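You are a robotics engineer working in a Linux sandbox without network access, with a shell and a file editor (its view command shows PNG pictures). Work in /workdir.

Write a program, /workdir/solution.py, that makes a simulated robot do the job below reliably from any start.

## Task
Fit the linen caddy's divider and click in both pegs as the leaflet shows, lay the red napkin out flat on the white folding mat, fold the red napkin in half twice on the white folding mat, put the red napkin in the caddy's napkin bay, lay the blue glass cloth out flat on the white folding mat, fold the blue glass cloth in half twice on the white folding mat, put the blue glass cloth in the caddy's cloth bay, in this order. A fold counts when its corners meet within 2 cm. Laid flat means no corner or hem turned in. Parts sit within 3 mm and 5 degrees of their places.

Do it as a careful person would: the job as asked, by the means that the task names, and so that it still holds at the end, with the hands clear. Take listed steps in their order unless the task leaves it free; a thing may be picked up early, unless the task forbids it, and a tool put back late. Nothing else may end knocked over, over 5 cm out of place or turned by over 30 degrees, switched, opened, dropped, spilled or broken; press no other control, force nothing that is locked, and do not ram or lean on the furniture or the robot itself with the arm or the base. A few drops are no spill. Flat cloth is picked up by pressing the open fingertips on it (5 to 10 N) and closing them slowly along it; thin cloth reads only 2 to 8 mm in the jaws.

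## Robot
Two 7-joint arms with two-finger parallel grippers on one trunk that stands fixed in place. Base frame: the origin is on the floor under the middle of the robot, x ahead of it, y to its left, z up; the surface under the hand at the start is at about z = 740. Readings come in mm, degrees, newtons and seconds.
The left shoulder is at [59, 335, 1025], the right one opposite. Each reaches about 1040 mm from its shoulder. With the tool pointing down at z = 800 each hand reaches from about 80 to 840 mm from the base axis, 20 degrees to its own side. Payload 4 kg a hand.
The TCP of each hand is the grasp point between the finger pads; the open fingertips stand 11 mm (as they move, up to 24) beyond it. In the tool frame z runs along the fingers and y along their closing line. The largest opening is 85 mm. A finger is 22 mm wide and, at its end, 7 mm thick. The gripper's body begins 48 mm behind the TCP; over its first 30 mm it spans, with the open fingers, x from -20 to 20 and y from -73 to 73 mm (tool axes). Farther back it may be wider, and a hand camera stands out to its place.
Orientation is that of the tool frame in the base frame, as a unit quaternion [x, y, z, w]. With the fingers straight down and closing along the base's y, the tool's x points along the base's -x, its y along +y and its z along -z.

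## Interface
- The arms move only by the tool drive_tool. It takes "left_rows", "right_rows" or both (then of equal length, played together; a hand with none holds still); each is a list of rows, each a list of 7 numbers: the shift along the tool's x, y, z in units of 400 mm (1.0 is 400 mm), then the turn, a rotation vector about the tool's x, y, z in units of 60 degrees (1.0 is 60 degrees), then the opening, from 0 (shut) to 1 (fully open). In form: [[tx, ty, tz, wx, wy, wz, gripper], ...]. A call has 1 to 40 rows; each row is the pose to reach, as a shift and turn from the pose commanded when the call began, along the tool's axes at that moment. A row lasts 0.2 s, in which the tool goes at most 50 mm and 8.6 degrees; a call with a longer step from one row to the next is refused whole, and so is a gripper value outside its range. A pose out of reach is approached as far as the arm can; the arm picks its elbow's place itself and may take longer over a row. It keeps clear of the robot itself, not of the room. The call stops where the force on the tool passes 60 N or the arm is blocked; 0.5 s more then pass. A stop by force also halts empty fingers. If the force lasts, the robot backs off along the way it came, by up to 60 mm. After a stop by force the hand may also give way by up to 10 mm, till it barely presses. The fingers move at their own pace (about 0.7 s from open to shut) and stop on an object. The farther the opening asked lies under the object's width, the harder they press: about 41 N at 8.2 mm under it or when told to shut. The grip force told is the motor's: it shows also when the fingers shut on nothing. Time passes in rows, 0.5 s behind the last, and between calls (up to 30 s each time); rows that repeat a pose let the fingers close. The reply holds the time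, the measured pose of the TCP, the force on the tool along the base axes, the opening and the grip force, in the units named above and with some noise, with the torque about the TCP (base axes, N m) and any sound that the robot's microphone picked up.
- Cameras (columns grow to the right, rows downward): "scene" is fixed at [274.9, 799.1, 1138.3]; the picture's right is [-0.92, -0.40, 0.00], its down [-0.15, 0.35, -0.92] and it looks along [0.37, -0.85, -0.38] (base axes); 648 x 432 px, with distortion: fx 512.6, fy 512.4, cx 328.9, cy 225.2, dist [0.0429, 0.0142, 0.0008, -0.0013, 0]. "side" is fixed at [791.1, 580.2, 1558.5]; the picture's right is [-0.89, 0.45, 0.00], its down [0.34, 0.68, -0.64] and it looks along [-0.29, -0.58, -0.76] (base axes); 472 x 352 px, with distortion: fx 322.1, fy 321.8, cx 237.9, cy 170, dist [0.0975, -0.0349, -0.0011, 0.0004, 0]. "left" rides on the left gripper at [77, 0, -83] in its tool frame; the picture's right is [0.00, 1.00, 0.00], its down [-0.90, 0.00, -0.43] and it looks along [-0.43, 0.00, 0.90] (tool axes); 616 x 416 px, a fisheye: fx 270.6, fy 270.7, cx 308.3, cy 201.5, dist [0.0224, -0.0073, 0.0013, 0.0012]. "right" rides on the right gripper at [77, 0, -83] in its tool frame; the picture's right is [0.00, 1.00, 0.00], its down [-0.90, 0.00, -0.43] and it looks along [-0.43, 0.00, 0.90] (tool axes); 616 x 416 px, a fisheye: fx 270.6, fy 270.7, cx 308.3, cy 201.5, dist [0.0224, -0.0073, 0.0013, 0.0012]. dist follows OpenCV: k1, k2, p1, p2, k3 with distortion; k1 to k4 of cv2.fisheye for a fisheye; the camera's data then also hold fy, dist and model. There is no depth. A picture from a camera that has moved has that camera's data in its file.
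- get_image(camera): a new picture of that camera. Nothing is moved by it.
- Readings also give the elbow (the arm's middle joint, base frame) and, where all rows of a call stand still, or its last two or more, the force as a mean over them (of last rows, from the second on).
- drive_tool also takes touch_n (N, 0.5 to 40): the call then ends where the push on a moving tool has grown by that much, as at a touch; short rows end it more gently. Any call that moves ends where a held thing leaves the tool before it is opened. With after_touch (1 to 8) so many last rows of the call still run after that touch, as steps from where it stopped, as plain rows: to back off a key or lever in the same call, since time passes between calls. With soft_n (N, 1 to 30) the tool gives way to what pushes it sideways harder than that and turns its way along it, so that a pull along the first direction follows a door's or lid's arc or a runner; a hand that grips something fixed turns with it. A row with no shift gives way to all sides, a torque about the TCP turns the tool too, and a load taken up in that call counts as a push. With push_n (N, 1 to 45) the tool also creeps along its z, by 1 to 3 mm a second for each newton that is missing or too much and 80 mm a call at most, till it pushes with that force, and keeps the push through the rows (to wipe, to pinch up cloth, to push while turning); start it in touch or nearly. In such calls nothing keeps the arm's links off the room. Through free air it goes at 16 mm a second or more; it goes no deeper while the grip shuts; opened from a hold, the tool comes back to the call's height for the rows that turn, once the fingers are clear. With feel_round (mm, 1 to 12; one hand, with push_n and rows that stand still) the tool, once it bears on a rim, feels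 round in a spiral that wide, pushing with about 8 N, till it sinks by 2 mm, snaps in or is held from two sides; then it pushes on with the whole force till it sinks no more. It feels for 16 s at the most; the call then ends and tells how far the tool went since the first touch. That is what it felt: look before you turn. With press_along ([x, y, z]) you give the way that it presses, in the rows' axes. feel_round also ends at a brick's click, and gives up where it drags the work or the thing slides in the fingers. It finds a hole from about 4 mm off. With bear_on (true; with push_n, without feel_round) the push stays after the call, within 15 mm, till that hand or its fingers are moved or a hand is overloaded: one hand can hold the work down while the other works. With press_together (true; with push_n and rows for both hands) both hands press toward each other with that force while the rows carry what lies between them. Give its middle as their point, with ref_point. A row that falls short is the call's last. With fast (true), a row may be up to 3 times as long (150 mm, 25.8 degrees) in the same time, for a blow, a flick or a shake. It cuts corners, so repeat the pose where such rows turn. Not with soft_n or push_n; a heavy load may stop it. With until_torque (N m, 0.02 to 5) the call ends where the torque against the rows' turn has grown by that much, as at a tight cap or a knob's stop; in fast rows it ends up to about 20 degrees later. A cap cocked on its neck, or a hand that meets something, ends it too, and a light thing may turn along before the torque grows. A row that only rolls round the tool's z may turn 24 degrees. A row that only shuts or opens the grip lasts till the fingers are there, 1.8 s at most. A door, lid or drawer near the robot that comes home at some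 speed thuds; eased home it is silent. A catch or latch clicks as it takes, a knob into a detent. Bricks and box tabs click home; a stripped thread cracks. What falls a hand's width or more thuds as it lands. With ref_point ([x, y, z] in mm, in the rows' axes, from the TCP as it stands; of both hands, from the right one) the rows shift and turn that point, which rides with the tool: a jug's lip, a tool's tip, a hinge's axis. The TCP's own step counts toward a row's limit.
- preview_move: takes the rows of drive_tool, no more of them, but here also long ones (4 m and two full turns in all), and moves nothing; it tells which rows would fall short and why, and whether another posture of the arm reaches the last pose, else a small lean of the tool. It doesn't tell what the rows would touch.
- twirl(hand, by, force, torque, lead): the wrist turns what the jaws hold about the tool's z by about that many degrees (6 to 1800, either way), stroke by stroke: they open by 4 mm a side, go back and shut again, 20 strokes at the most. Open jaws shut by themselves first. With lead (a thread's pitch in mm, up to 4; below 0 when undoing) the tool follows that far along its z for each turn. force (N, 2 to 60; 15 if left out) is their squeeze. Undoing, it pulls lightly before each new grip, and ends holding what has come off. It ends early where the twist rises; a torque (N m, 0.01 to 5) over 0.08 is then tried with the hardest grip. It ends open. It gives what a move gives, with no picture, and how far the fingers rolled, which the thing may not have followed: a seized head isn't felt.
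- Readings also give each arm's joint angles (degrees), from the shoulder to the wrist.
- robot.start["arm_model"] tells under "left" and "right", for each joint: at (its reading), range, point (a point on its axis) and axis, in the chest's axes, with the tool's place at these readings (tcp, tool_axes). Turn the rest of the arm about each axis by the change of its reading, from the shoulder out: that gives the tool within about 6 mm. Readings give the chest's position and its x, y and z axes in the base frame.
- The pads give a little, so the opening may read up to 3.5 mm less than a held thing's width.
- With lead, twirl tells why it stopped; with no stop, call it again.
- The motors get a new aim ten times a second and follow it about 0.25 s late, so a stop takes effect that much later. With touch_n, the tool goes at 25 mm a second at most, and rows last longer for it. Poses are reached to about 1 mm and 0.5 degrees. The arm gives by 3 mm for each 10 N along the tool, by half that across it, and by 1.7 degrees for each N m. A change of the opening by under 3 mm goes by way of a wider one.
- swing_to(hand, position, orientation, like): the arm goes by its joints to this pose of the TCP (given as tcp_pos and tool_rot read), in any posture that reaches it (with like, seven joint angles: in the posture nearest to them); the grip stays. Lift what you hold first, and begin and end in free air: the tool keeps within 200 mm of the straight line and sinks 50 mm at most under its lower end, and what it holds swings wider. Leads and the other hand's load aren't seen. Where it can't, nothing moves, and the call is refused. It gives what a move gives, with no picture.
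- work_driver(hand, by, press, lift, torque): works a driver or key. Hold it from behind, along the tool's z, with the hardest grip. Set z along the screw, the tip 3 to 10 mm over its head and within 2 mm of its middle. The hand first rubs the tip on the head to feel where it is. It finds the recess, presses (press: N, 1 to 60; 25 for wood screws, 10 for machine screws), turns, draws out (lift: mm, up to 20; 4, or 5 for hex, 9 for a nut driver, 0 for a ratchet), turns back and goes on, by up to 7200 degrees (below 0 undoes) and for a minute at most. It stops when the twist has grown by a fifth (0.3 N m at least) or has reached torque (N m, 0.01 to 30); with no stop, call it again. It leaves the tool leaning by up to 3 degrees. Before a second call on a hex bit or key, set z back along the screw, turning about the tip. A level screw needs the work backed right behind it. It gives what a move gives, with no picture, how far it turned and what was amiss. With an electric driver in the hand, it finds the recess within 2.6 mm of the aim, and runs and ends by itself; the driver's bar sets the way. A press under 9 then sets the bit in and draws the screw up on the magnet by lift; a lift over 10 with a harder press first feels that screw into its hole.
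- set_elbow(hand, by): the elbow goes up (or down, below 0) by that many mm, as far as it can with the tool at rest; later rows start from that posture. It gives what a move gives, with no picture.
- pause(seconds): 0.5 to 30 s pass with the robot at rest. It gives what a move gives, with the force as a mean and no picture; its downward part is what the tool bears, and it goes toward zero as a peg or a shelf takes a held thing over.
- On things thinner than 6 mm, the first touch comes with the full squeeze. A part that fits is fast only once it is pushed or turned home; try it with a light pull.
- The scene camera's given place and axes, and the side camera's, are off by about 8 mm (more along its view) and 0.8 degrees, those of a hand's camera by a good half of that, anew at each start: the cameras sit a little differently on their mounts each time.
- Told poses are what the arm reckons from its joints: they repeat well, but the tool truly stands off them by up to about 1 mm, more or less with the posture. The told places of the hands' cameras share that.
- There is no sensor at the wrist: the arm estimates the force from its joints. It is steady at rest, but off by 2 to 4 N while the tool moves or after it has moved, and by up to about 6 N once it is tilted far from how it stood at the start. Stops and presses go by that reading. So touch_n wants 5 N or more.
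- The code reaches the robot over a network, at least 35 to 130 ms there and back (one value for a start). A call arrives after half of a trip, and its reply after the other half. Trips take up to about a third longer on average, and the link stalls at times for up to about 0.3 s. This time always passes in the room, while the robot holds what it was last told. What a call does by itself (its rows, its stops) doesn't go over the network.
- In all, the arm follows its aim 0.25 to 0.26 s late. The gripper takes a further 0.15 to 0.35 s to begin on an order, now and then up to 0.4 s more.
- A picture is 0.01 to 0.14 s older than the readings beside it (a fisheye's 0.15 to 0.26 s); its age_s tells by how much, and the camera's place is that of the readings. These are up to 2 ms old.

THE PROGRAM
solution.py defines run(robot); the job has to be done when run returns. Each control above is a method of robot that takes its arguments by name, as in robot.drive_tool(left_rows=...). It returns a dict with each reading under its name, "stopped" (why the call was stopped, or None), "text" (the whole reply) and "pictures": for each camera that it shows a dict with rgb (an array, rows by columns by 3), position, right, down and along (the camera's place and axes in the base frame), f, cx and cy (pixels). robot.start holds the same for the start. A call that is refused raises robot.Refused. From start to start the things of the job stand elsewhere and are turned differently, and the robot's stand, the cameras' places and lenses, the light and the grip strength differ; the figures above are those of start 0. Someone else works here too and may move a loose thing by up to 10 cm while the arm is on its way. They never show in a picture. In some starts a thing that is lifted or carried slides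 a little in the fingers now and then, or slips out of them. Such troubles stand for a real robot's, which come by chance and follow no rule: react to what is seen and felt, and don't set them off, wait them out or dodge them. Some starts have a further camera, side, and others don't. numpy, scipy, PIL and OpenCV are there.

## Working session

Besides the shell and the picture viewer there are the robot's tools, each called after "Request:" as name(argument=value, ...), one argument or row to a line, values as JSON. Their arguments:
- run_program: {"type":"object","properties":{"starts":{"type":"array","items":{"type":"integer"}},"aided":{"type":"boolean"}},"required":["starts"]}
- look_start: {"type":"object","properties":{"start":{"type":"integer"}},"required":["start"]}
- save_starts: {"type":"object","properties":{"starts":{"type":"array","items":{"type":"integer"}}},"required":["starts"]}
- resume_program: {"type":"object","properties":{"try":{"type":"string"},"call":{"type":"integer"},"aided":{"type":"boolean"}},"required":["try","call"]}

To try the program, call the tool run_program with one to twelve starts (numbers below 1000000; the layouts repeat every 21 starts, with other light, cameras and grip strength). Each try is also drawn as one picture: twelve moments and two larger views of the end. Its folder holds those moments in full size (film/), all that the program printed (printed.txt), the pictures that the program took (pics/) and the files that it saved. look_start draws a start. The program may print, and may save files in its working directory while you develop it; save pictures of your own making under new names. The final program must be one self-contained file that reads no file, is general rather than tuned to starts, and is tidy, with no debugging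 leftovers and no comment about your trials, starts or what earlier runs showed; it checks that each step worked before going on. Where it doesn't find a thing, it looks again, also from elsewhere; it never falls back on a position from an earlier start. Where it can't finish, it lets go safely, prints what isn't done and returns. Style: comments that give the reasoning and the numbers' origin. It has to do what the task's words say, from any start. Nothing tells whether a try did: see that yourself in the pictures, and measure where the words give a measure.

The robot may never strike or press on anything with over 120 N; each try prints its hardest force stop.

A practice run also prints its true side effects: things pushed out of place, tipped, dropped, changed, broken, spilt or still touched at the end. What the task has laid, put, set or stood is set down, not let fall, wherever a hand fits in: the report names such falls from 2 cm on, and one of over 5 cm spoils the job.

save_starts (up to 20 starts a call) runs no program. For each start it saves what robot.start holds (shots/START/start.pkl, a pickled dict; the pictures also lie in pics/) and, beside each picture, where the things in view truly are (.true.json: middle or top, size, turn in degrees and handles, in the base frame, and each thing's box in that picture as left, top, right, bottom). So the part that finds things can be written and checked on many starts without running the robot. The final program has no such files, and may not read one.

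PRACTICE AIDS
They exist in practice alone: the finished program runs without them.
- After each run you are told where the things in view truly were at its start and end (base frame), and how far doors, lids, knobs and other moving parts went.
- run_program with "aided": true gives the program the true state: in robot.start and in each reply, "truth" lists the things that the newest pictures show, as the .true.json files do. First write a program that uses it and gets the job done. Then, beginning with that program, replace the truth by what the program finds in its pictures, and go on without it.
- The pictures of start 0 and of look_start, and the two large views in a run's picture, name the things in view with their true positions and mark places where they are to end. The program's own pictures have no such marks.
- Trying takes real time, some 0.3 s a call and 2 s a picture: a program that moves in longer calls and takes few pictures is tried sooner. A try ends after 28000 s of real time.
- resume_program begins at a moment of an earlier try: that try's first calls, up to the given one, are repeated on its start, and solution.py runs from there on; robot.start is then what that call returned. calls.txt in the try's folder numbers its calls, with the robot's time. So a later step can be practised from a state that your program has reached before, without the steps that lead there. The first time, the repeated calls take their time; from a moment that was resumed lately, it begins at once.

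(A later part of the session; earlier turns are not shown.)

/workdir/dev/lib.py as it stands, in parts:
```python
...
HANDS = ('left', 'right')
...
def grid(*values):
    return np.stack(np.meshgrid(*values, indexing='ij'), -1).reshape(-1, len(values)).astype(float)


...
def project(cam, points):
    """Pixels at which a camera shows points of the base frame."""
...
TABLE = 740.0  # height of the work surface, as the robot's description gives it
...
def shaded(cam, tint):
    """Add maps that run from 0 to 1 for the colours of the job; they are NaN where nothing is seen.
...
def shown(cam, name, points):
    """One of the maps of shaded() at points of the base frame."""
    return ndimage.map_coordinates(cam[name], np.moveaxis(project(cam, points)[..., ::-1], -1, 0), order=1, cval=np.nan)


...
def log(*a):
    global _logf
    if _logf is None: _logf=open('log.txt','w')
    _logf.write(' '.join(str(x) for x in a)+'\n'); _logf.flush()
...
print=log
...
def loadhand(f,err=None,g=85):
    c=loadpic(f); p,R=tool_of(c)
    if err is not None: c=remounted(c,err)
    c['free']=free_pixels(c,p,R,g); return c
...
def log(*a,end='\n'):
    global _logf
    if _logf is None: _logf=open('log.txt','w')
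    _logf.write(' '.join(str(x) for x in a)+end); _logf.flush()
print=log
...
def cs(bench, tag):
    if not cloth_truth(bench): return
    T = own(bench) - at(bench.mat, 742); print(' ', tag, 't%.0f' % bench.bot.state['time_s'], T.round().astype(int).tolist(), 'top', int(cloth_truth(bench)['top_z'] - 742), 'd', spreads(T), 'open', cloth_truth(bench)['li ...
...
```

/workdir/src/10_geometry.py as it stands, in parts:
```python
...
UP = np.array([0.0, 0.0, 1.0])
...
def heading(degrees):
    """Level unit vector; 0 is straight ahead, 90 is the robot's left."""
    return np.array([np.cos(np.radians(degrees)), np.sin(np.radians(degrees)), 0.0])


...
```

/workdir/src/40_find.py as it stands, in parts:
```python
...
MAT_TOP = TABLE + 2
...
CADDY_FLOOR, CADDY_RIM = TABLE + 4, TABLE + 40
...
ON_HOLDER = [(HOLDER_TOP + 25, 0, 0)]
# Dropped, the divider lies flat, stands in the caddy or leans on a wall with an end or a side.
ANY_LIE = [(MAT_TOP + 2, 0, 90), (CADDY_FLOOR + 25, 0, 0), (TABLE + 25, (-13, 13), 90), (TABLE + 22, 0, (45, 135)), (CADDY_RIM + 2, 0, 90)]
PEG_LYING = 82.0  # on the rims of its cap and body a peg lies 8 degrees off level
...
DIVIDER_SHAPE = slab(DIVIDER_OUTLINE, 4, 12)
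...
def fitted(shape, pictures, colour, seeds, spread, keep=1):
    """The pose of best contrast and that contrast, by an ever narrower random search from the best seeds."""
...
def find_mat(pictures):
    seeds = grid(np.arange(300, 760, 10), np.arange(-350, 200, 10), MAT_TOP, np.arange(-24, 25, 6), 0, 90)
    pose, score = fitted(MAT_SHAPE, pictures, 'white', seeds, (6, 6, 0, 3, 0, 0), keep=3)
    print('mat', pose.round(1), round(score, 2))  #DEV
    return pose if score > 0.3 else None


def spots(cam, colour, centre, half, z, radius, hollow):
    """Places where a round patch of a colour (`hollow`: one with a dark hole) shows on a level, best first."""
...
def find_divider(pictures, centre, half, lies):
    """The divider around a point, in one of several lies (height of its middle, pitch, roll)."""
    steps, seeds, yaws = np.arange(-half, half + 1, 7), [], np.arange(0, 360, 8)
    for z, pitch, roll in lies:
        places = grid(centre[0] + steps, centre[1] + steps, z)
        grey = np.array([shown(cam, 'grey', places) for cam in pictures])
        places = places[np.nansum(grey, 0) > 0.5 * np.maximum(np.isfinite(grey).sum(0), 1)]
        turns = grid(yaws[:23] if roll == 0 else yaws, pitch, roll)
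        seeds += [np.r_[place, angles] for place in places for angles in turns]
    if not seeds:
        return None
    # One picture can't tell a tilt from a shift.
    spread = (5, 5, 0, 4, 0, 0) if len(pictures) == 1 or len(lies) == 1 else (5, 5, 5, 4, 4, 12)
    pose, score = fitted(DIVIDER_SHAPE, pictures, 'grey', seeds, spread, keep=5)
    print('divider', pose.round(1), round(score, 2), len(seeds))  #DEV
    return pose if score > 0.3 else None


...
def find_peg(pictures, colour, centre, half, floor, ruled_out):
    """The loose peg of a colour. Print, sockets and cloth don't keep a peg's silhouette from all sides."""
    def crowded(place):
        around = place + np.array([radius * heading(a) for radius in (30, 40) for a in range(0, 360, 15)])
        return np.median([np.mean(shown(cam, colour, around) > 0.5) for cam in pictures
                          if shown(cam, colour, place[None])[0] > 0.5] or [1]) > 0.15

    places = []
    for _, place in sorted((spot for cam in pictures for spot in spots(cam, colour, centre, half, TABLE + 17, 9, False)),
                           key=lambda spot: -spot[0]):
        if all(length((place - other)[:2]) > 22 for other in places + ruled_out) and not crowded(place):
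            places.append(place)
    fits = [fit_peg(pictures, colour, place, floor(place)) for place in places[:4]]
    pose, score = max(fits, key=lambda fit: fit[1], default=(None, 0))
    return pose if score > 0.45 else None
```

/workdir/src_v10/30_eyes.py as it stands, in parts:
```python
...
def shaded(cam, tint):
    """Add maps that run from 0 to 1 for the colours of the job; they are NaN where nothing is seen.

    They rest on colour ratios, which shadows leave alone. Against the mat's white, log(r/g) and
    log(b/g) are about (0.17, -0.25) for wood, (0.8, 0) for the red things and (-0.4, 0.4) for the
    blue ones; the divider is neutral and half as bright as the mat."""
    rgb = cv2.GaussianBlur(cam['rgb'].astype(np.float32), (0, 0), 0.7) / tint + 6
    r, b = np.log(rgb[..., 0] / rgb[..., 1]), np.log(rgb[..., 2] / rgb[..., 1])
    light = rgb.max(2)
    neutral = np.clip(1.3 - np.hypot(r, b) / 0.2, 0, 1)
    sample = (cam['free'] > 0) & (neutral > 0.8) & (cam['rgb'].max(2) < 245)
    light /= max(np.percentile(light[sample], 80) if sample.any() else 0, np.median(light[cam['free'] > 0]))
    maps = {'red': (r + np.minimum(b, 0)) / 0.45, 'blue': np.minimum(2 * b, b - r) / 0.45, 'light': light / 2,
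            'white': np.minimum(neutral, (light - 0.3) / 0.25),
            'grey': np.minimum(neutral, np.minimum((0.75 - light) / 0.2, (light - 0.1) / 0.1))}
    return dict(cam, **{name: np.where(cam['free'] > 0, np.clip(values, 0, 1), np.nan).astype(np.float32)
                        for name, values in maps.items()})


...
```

View /workdir/view/a.png

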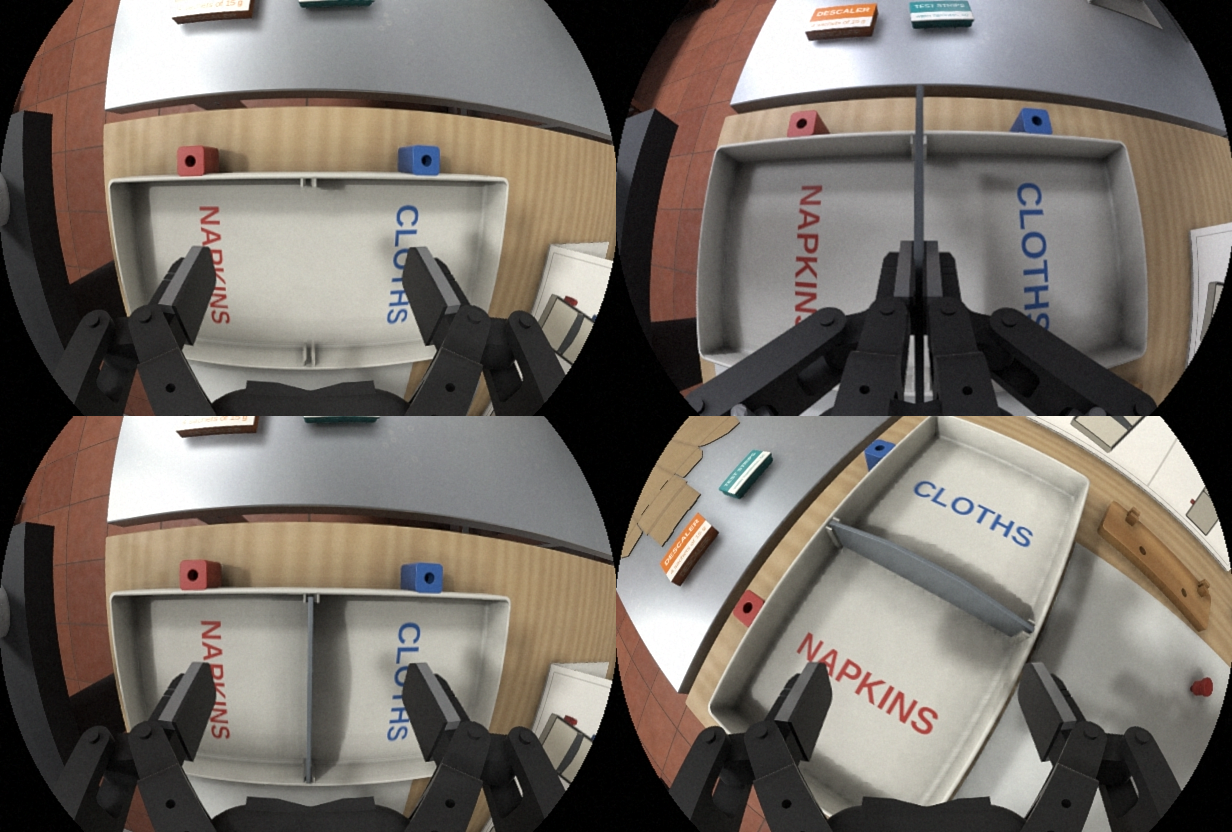

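```bash
cd /workdir; ls runs/070_start2042/pics | grep -c true; ls runs/070_start2042; cat > dev/f7.py <<'E'
import sys,glob,re; sys.path.insert(0,'dev')
exec(open('dev/lib.py').read()); print=_print
def bench_of(s,run='070'):
    d='runs/%s_start%d/'%(run,s); L=open(d+'log.txt').read()
    err={h:np.array(re.findall(r'mount %s \[(.*?)\]'%h,L)[-1].split(),float) for h in HANDS}
    mat=np.array(re.search(r'mat \[(.*?)\]',L).group(1).split(),float)[:3]
    cams={}
    for h in HANDS:
        fs=sorted(glob.glob(d+'pics/*_%s.png'%h)); cs=[loadhand(f,err[h]) for f in fs]
        pts=mat+grid(np.arange(-120,121,12),np.arange(-120,121,12),0); col=[]
        for c in cs[:4]:
            c=shaded(c,np.ones(3,np.float32)); u,v=project(c,pts[shown(c,'white',pts)>0.3]).astype(int).T; col.append(c['rgb'][v,u])
        col=np.concatenate(col); tint=np.median(col/col.mean(1,keepdims=True),0).astype(np.float32)
        for f,c in zip(fs,cs): cams[os.path.basename(f)[:-4]]=dict(shaded(c,tint),tint=tint)
    return mat,dict(sorted(cams.items()))
if __name__=='__main__':
  for s in (2016,2090,2122,2146,2219):
    mat,cams=bench_of(s); mid=mat+[39,288.5,0]
    names=[n for n in cams if 'left' in n]; c=cams[names[6]]
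    def col(p):
        u,v=project(c,p).astype(int).T; x=c['rgb'][v,u]/c['tint']+6; x=np.median(x,0); return '%s r%.2f b%.2f L%.2f'%(x.round(),np.log(x[0]/x[1]),np.log(x[2]/x[1]),2*np.nanmedian(shown(c,'light',p)))
    print(s,names[6],'div',col(grid(mid[0]-2,mid[1]+np.arange(-60,60,5),np.arange(760,785,4))),'| floor',col(grid(mid[0]+np.arange(-70,-30,5),mid[1]+np.arange(-60,60,5),744)),'| wall',col(grid(mid[0]+np.arange(30,150,5),mid[1]+96,np.arange(750,770,4))))
    c=cams[[n for n in cams if 'right' in n][4]]
    t=json.load(open('shots/%d/pics/000_scene.true.json'%(s%21))) if os.path.exists('shots/%d/pics/000_scene.true.json'%(s%21)) else None
    p=np.array(re.search(r'TRUTH found divider \(\[(.*?)\]',open('runs/070_start%d/log.txt'%s).read()).group(1).split(','),float)
    print('    holder view',col(grid(p[0]-2,p[1]+np.arange(-50,50,5),np.arange(775,795,4))),'mat',col(mat+grid(np.arange(100,150,5),np.arange(-50,50,5),0)))
E
python3 dev/f7.py
```

```text
0
calls.txt
film
film.png
log.txt
pics
printed.txt
solution.py
2016 047_left div [91. 94. 98.] r-0.04 b0.04 L0.54 | floor [180. 178. 174.] r0.01 b-0.02 L0.99 | wall [92. 90. 84.] r0.02 b-0.07 L0.50
    holder view [70. 72. 76.] r-0.02 b0.05 L0.40 mat [168. 168. 168.] r0.00 b0.00 L0.90
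2090 048_left div [100. 103. 107.] r-0.04 b0.03 L0.54 | floor [196. 193. 190.] r0.01 b-0.02 L0.99 | wall [102. 100.  93.] r0.03 b-0.07 L0.51
    holder view [65. 66. 70.] r-0.02 b0.06 L0.44 mat [134. 134. 134.] r0.00 b-0.00 L0.85
2122 049_left div [79. 82. 85.] r-0.04 b0.03 L0.51 | floor [130. 129. 125.] r0.01 b-0.03 L0.79 | wall [84. 81. 76.] r0.03 b-0.07 L0.50
    holder view [ 95.  97. 101.] r-0.02 b0.04 L0.47 mat [164. 163. 162.] r0.00 b-0.01 L0.77
2146 049_left div [83. 86. 90.] r-0.04 b0.04 L0.52 | floor [166. 164. 161.] r0.01 b-0.02 L0.98 | wall [82. 79. 73.] r0.04 b-0.07 L0.47
    holder view [80. 80. 83.] r-0.01 b0.03 L0.42 mat [177. 177. 176.] r0.00 b-0.00 L0.91
2219 048_left div [110. 114. 119.] r-0.03 b0.04 L0.55 | floor [209. 207. 203.] r0.01 b-0.02 L0.99 | wall [109. 106.  99.] r0.03 b-0.07 L0.51
    holder view [81. 83. 89.] r-0.03 b0.07 L0.41 mat [139. 138. 137.] r0.01 b-0.01 L0.72
```

```bash
cd /workdir; python3 - <<'E'
import re
s=open('src/30_eyes.py').read()
s=s.replace("""blue ones; the divider is neutral and half as bright as the mat.""","""blue ones. The divider is (-0.03, 0.05) and half as bright as the mat, the caddy's walls (0.03, -0.07).""")
s=s.replace("""            'grey': np.minimum(neutral, np.minimum((0.75 - light) / 0.2, (light - 0.1) / 0.1))}""",
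"""            'grey': np.minimum.reduce([neutral, cv2.GaussianBlur(b - r, (0, 0), 1) / 0.06, (0.85 - light) / 0.2, (light - 0.1) / 0.1])}""")
open('src/30_eyes.py','w').write(s)
E
dev/mk.sh; cat > dev/f8.py <<'E'
exec(open('dev/f7.py').read().split("if __name__")[0])
rows=[]
for s,ns in ((2122,(4,5,6)),(2042,(5,6,7)),(2170,(5,6,7)),(2117,(5,6,7))):
    mat,cams=bench_of(s); h='left'; names=[n for n in cams if h in n]; row=[]
    for k in ns:
        c=cams[names[min(k,len(names)-1)]]; im=c['rgb'][...,::-1].astype(float); g=np.nan_to_num(c['grey'])[...,None]
        row.append(cv2.resize((im*(1-g*0.8)+g*0.8*np.array([255,0,255])).astype(np.uint8),None,fx=.75,fy=.75,interpolation=cv2.INTER_AREA))
    rows.append(np.hstack(row))
cv2.imwrite('view/a.png',np.vstack(rows))
E
python3 dev/f8.py
```

```text
(no output)
```

View /workdir/view/a.png

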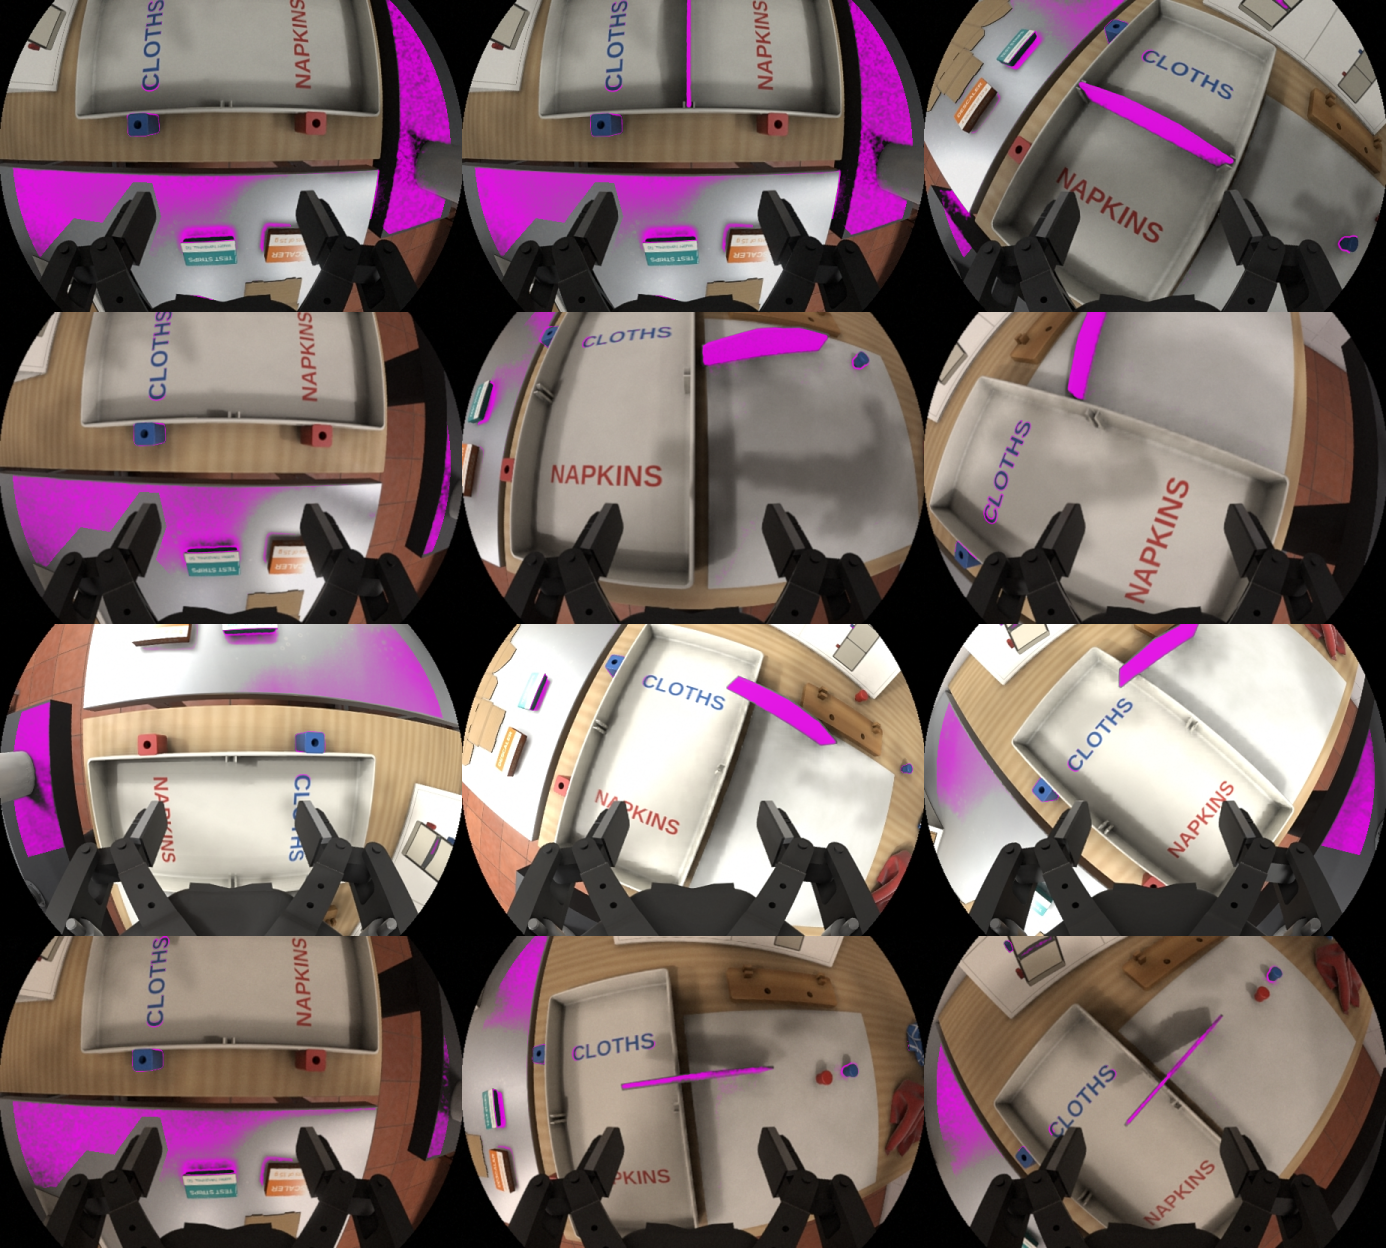

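```bash
cd /workdir; python3 - <<'E'
s=open('src/40_find.py').read()
s=s.replace("""# Dropped, the divider lies flat, stands in the caddy or leans on a wall with an end or a side.
ANY_LIE = [(MAT_TOP + 2, 0, 90), (CADDY_FLOOR + 25, 0, 0), (TABLE + 25, (-13, 13), 90), (TABLE + 22, 0, (45, 135)), (CADDY_RIM + 2, 0, 90)]""",
"""# Dropped, the divider lies flat or stands, either of them with an end on a wall, or it leans on a wall with its side.
ANY_LIE = [(MAT_TOP + 2, 0, 90), (CADDY_RIM + 2, 0, 90), (TABLE + 25, (-13, 13), 90), (TABLE + 22, 0, (45, 135)),
           (MAT_TOP + 25, 0, 0), (CADDY_RIM + 25, 0, 0), (CADDY_RIM + 11, (-15, 15), 0)]""")
s=s.replace("""        grey = np.array([shown(cam, 'grey', places) for cam in pictures])
        places = places[np.nansum(grey, 0) > 0.5 * np.maximum(np.isfinite(grey).sum(0), 1)]
""","""        grey = np.array([shown(cam, 'grey', places[:, None] + ring) for cam in pictures]) > 0.5
        # A steel table top has the same colour, but all around as well.
        places = places[grey[..., 0].any(0) & (grey[..., 1:].mean(2).max(0) < 0.3)]
""")
s=s.replace("""    steps, seeds, yaws = np.arange(-half, half + 1, 7), [], np.arange(0, 360, 8)
""","""    steps, seeds, yaws = np.arange(-half, half + 1, 7), [], np.arange(0, 360, 8)
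    ring = np.array([0 * UP] + [80 * heading(a) for a in range(0, 360, 20)])
""")
s=s.replace("return pose if score > 0.3 else None\n\n\ndef fit_peg","return pose if score > 0.45 else None\n\n\ndef fit_peg")
open('src/40_find.py','w').write(s)
E
dev/mk.sh; cat > dev/f9.py <<'E'
exec(open('dev/f7.py').read().split("if __name__")[0])
for s,ns in ((2042,(6,7)),(2170,(6,7)),(2117,(6,7)),(2122,(7,8))):
    mat,cams=bench_of(s); names=[n for n in cams if 'left' in n]
    t=time.process_time(); find_divider([cams[names[k]] for k in ns],mat+[39,200,0],200,ANY_LIE); print(s,'cpu %.1f'%(time.process_time()-t), re.findall(r'TRUTH found divider (.*?) caddy',open('runs/070_start%d/log.txt'%s).read())[1])
for s in (2016,2090,2122,2146,2219):
    mat,cams=bench_of(s); names=[n for n in cams if 'left' in n]
    seat=np.r_[mat[:2]+[39.5,289],769,90,0,0]
    for pics in ([5,6],[5],[6],[4]):
        pose,score=fitted(DIVIDER_SHAPE,[cams[names[k]] for k in pics],'grey',[seat],(3,0,0,2,0,0)); print(s,pics,(pose-seat).round(1),round(score,2))
    r=[n for n in cams if 'right' in n]
    find_divider([cams[n] for n in names[1:4]+r[1:4]],mat+[230,0,0],160,ON_HOLDER); find_divider([cams[r[4]]],mat+[230,0,0],150,ON_HOLDER); print(re.findall(r'TRUTH found divider (.*?) caddy',open('runs/070_start%d/log.txt'%s).read())[0])
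E
python3 dev/f9.py
```

```text
divider [654.9 -95.3 765.2 107.9  -1.3  -2.1] 0.9 58109
2042 cpu 1.7 ([651.0, -93.0, 767.0], -73.0, 0)
divider [589.3  92.  790.5  91.2 -17.2  -5.5] 0.95 43808
2170 cpu 1.0 ([590.0, 95.0, 790.0], -90.0, 15)
divider [619.   22.1 789.2  92.2 -15.8  -3.1] 0.73 11591
2117 cpu 0.4 ([619.0, 23.0, 796.0], -87.0, 19)
divider [440.5 152.7 766.1  90.1  -0.7  -2.8] 0.84 17924
2122 cpu 0.6 ([438.0, 153.0, 769.0], -90.0, 0)
2016 [5, 6] [ 1.6 -0.   0.  -0.2  0.   0. ] 0.87
2016 [5] [ 1.4 -0.   0.  -0.2  0.   0. ] 0.88
2016 [6] [ 2.9 -0.   0.  -0.   0.   0. ] 0.88
2016 [4] [-1.9 -0.   0.  -2.9  0.   0. ] 0.0
divider [730.6 -29.6 779.   93.9   0.    0. ] 0.3 2254
divider [733.1 -16.3 779.   97.    0.    0. ] 0.44 2093
([737.0, -29.0, 779.0], -86.0, 0)
2090 [5, 6] [ 0.7  0.   0.  -0.2  0.   0. ] 0.82
2090 [5] [-0.   0.   0.  -0.4  0.   0. ] 0.87
2090 [6] [ 1.5  0.   0.  -0.5  0.   0. ] 0.81
2090 [4] [-1.9  0.   0.  -2.9  0.   0. ] 0.0
divider [814.3 -32.  779.   90.6   0.    0. ] 0.32 2415
divider [822.1 -39.3 779.   89.2   0.    0. ] 0.41 2116
([825.0, -35.0, 779.0], -90.0, 0)
2122 [5, 6] [2.  0.  0.  0.1 0.  0. ] 0.86
2122 [5] [1.8 0.  0.  0.2 0.  0. ] 0.86
2122 [6] [2.4 0.  0.  0.2 0.  0. ] 0.88
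2122 [4] [-1.9  0.   0.  -2.9  0.   0. ] 0.0
divider [ 623.1 -142.3  779.    89.1    0.     0. ] 0.23 920
divider [ 625.5 -136.5  779.    88.3    0.     0. ] 0.4 3726
([625.0, -135.0, 779.0], -90.0, 0)
2146 [5, 6] [ 0.9 -0.   0.   0.2  0.   0. ] 0.84
2146 [5] [ 0.8 -0.   0.   0.5  0.   0. ] 0.74
2146 [6] [ 1.  -0.   0.   0.1  0.   0. ] 0.86
2146 [4] [-1.9 -0.   0.  -2.9  0.   0. ] 0.0
divider [ 720.4 -129.   779.    90.3    0.     0. ] 0.31 2070
divider [ 730.  -137.8  779.    91.4    0.     0. ] 0.29 4830
([725.0, -135.0, 779.0], -90.0, 0)
2219 [5, 6] [ 1.6 -0.   0.  -0.2  0.   0. ] 0.87
2219 [5] [ 1.6 -0.   0.  -0.3  0.   0. ] 0.86
2219 [6] [ 2.1 -0.   0.  -0.1  0.   0. ] 0.87
2219 [4] [-1.9 -0.   0.  -2.9  0.   0. ] 0.0
divider [791.8   7.2 779.   82.9   0.    0. ] 0.28 2760
divider [783.   14.1 779.   81.2   0.    0. ] 0.58 2116
([784.0, 15.0, 779.0], -98.0, 0)
```

```bash
cd /workdir; cat > dev/f8.py <<'E'
exec(open('dev/f7.py').read().split("if __name__")[0])
rows=[]
for s in (2016,2146):
    mat,cams=bench_of(s); names=[n for n in cams if 'right' in n]; row=[]
    for k in (3,4,5):
        c=cams[names[k]]; im=c['rgb'][...,::-1].astype(float); g=np.nan_to_num(c['grey'])[...,None]
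        row.append(cv2.resize((im*(1-g*0.8)+g*0.8*np.array([255,0,255])).astype(np.uint8),None,fx=.75,fy=.75,interpolation=cv2.INTER_AREA))
    rows.append(np.hstack(row))
cv2.imwrite('view/a.png',np.vstack(rows))
E
python3 dev/f8.py
```

```text
(no output)
```

View /workdir/view/a.png

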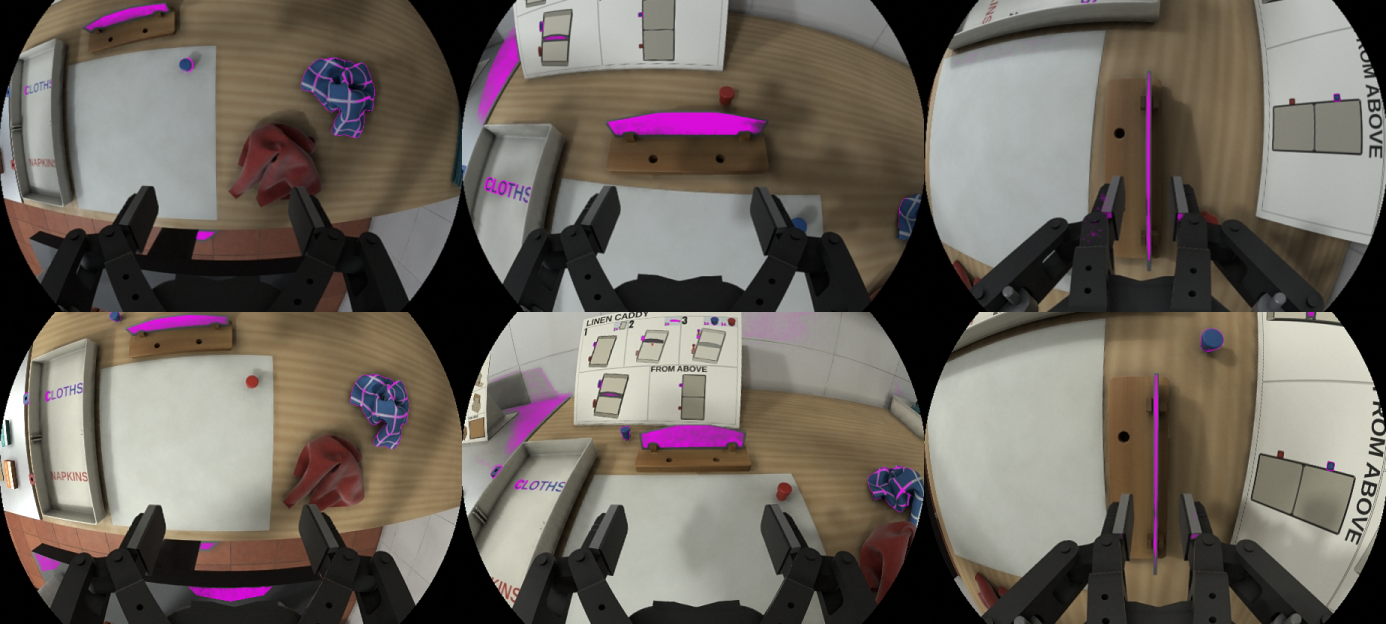

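```bash
cd /workdir; python3 - <<'E'
s=open('src/30_eyes.py').read()
s=s.replace("""            'grey': np.minimum.reduce([neutral, cv2.GaussianBlur(b - r, (0, 0), 1) / 0.06, (0.85 - light) / 0.2, (light - 0.1) / 0.1])}""",
"""            'grey': np.minimum(dull, cv2.dilate(np.minimum(dull, cv2.GaussianBlur(b - r, (0, 0), 1.3) / 0.06), np.ones((7, 7))))}""")
s=s.replace("""    maps = {'red':""","""    # The divider's faint tint is lost within 3 pixels of its edge, so it is spread out by that much.
    dull = np.minimum.reduce([neutral, (0.8 - light) / 0.2, (light - 0.1) / 0.1])
    maps = {'red':""")
open('src/30_eyes.py','w').write(s)
E
dev/mk.sh; python3 dev/f9.py
```

```text
divider [653.7 -93.1 765.  106.8   0.9   6.6] 0.86 68676
2042 cpu 1.8 ([651.0, -93.0, 767.0], -73.0, 0)
divider [589.8  91.7 791.1  90.4 -16.    1. ] 0.82 51839
2170 cpu 1.2 ([590.0, 95.0, 790.0], -90.0, 15)
divider [619.5  26.9 786.1  92.   -9.4   1. ] 0.75 17863
2117 cpu 0.6 ([619.0, 23.0, 796.0], -87.0, 19)
divider [438.6 154.4 775.9  89.7   1.2   5.1] 0.83 29264
2122 cpu 0.8 ([438.0, 153.0, 769.0], -90.0, 0)
2016 [5, 6] [ 1.7 -0.   0.   0.3  0.   0. ] 0.49
2016 [5] [ 1.9 -0.   0.  -0.5  0.   0. ] 0.46
2016 [6] [ 1.5 -0.   0.   0.6  0.   0. ] 0.56
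2016 [4] [-1.9 -0.   0.  -2.9  0.   0. ] 0.0
divider [736.5 -30.4 779.   94.    0.    0. ] 0.56 3611
divider [736.8 -30.5 779.   94.2   0.    0. ] 0.83 2622
([737.0, -29.0, 779.0], -86.0, 0)
2090 [5, 6] [ 0.6  0.   0.  -0.3  0.   0. ] 0.66
2090 [5] [ 1.   0.   0.  -0.7  0.   0. ] 0.67
2090 [6] [ 0.3  0.   0.  -0.2  0.   0. ] 0.65
2090 [4] [-1.9  0.   0.  -2.9  0.   0. ] 0.0
divider [823.8 -35.8 779.   88.9   0.    0. ] 0.49 4600
divider [823.  -34.9 779.   89.8   0.    0. ] 0.79 2668
([825.0, -35.0, 779.0], -90.0, 0)
2122 [5, 6] [ 1.7  0.   0.  -0.3  0.   0. ] 0.61
2122 [5] [ 2.2  0.   0.  -0.1  0.   0. ] 0.77
2122 [6] [1.6 0.  0.  0.7 0.  0. ] 0.54
2122 [4] [-1.9  0.   0.  -2.9  0.   0. ] 0.0
divider [ 626.8 -134.7  779.    90.1    0.     0. ] 0.39 2162
divider [ 624.2 -135.9  779.    90.6    0.     0. ] 0.89 4163
([625.0, -135.0, 779.0], -90.0, 0)
2146 [5, 6] [ 0.3 -0.   0.  -0.4  0.   0. ] 0.59
2146 [5] [ 0.9 -0.   0.  -0.1  0.   0. ] 0.5
2146 [6] [ 0.  -0.   0.   0.6  0.   0. ] 0.64
2146 [4] [-1.9 -0.   0.  -2.9  0.   0. ] 0.0
divider [ 726.7 -133.3  779.    90.2    0.     0. ] 0.52 3473
divider [ 725.4 -133.1  779.    90.2    0.     0. ] 0.73 5819
([725.0, -135.0, 779.0], -90.0, 0)
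2219 [5, 6] [ 1.6 -0.   0.  -0.7  0.   0. ] 0.57
2219 [5] [ 3.1 -0.   0.  -0.9  0.   0. ] 0.65
2219 [6] [ 0.5 -0.   0.   0.6  0.   0. ] 0.54
2219 [4] [-1.9 -0.   0.  -2.9  0.   0. ] 0.0
divider [784.8  12.5 779.   81.9   0.    0. ] 0.65 4462
divider [784.9  16.7 779.   82.3   0.    0. ] 0.83 2806
([784.0, 15.0, 779.0], -98.0, 0)
```

```bash
cd /workdir; python3 - <<'E'
s=open('src/30_eyes.py').read()
s=s.replace("""            'grey': np.minimum(dull, cv2.dilate(np.minimum(dull, cv2.GaussianBlur(b - r, (0, 0), 1.3) / 0.06), np.ones((7, 7))))}""",
"""            'grey': np.where(by_wood, np.minimum(dull, cv2.dilate(grey, np.ones((7, 7)))), grey)}""")
s=s.replace("""    # The divider's faint tint is lost within 3 pixels of its edge, so it is spread out by that much.
    dull = np.minimum.reduce([neutral, (0.8 - light) / 0.2, (light - 0.1) / 0.1])
""","""    dull = np.minimum.reduce([neutral, (0.8 - light) / 0.2, (light - 0.1) / 0.1])
    grey = np.minimum(dull, cv2.GaussianBlur(b - r, (0, 0), 1) / 0.06)
    # Within 3 pixels of wood the divider's faint tint is drowned, so there it is taken from farther in.
    by_wood = cv2.dilate(r - b, np.ones((7, 7))) > 0.22
""")
open('src/30_eyes.py','w').write(s)
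s=open('src/40_find.py').read()
s=s.replace("return pose if score > 0.45 else None\n\n\ndef fit_peg","return pose if score > (0.3 if len(lies) == 1 else 0.5) else None\n\n\ndef fit_peg")
open('src/40_find.py','w').write(s)
E
dev/mk.sh; python3 dev/f9.py | grep -v -e '\[4\]' -e '\[5\]' -e ' \[6\]'
```

```text
divider [653.2 -93.9 767.5 107.9  -0.2  -1.6] 0.88 61007
2042 cpu 1.6 ([651.0, -93.0, 767.0], -73.0, 0)
divider [589.2  91.5 793.1  91.4 -17.2  -2.1] 0.89 48174
2170 cpu 1.2 ([590.0, 95.0, 790.0], -90.0, 15)
divider [619.1  25.2 788.   92.1 -12.9  -2.6] 0.71 12227
2117 cpu 0.5 ([619.0, 23.0, 796.0], -87.0, 19)
divider [440.7 152.8 764.5  90.   -0.   -2.1] 0.79 17473
2122 cpu 0.6 ([438.0, 153.0, 769.0], -90.0, 0)
2016 [5, 6] [ 1.7 -0.   0.  -0.3  0.   0. ] 0.84
divider [736.4 -30.1 779.   94.    0.    0. ] 0.61 3404
divider [736.2 -30.6 779.   94.1   0.    0. ] 0.84 2599
([737.0, -29.0, 779.0], -86.0, 0)
2090 [5, 6] [ 0.7  0.   0.  -0.2  0.   0. ] 0.81
divider [823.8 -35.  779.   89.3   0.    0. ] 0.53 4738
divider [823.8 -34.7 779.   90.    0.    0. ] 0.78 2622
([825.0, -35.0, 779.0], -90.0, 0)
2122 [5, 6] [2.2 0.  0.  0.1 0.  0. ] 0.85
divider [ 626.3 -134.6  779.    90.1    0.     0. ] 0.44 1725
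divider [ 623.4 -136.   779.    90.7    0.     0. ] 0.86 4002
([625.0, -135.0, 779.0], -90.0, 0)
2146 [5, 6] [ 1.2 -0.   0.   0.1  0.   0. ] 0.83
divider [ 726.3 -133.7  779.    90.1    0.     0. ] 0.56 3542
divider [ 723.7 -132.1  779.    89.5    0.     0. ] 0.62 5842
([725.0, -135.0, 779.0], -90.0, 0)
2219 [5, 6] [ 1.8 -0.   0.  -0.3  0.   0. ] 0.84
divider [784.6  12.6 779.   82.    0.    0. ] 0.68 4508
divider [784.9  16.1 779.   82.3   0.    0. ] 0.78 2714
([784.0, 15.0, 779.0], -98.0, 0)
```

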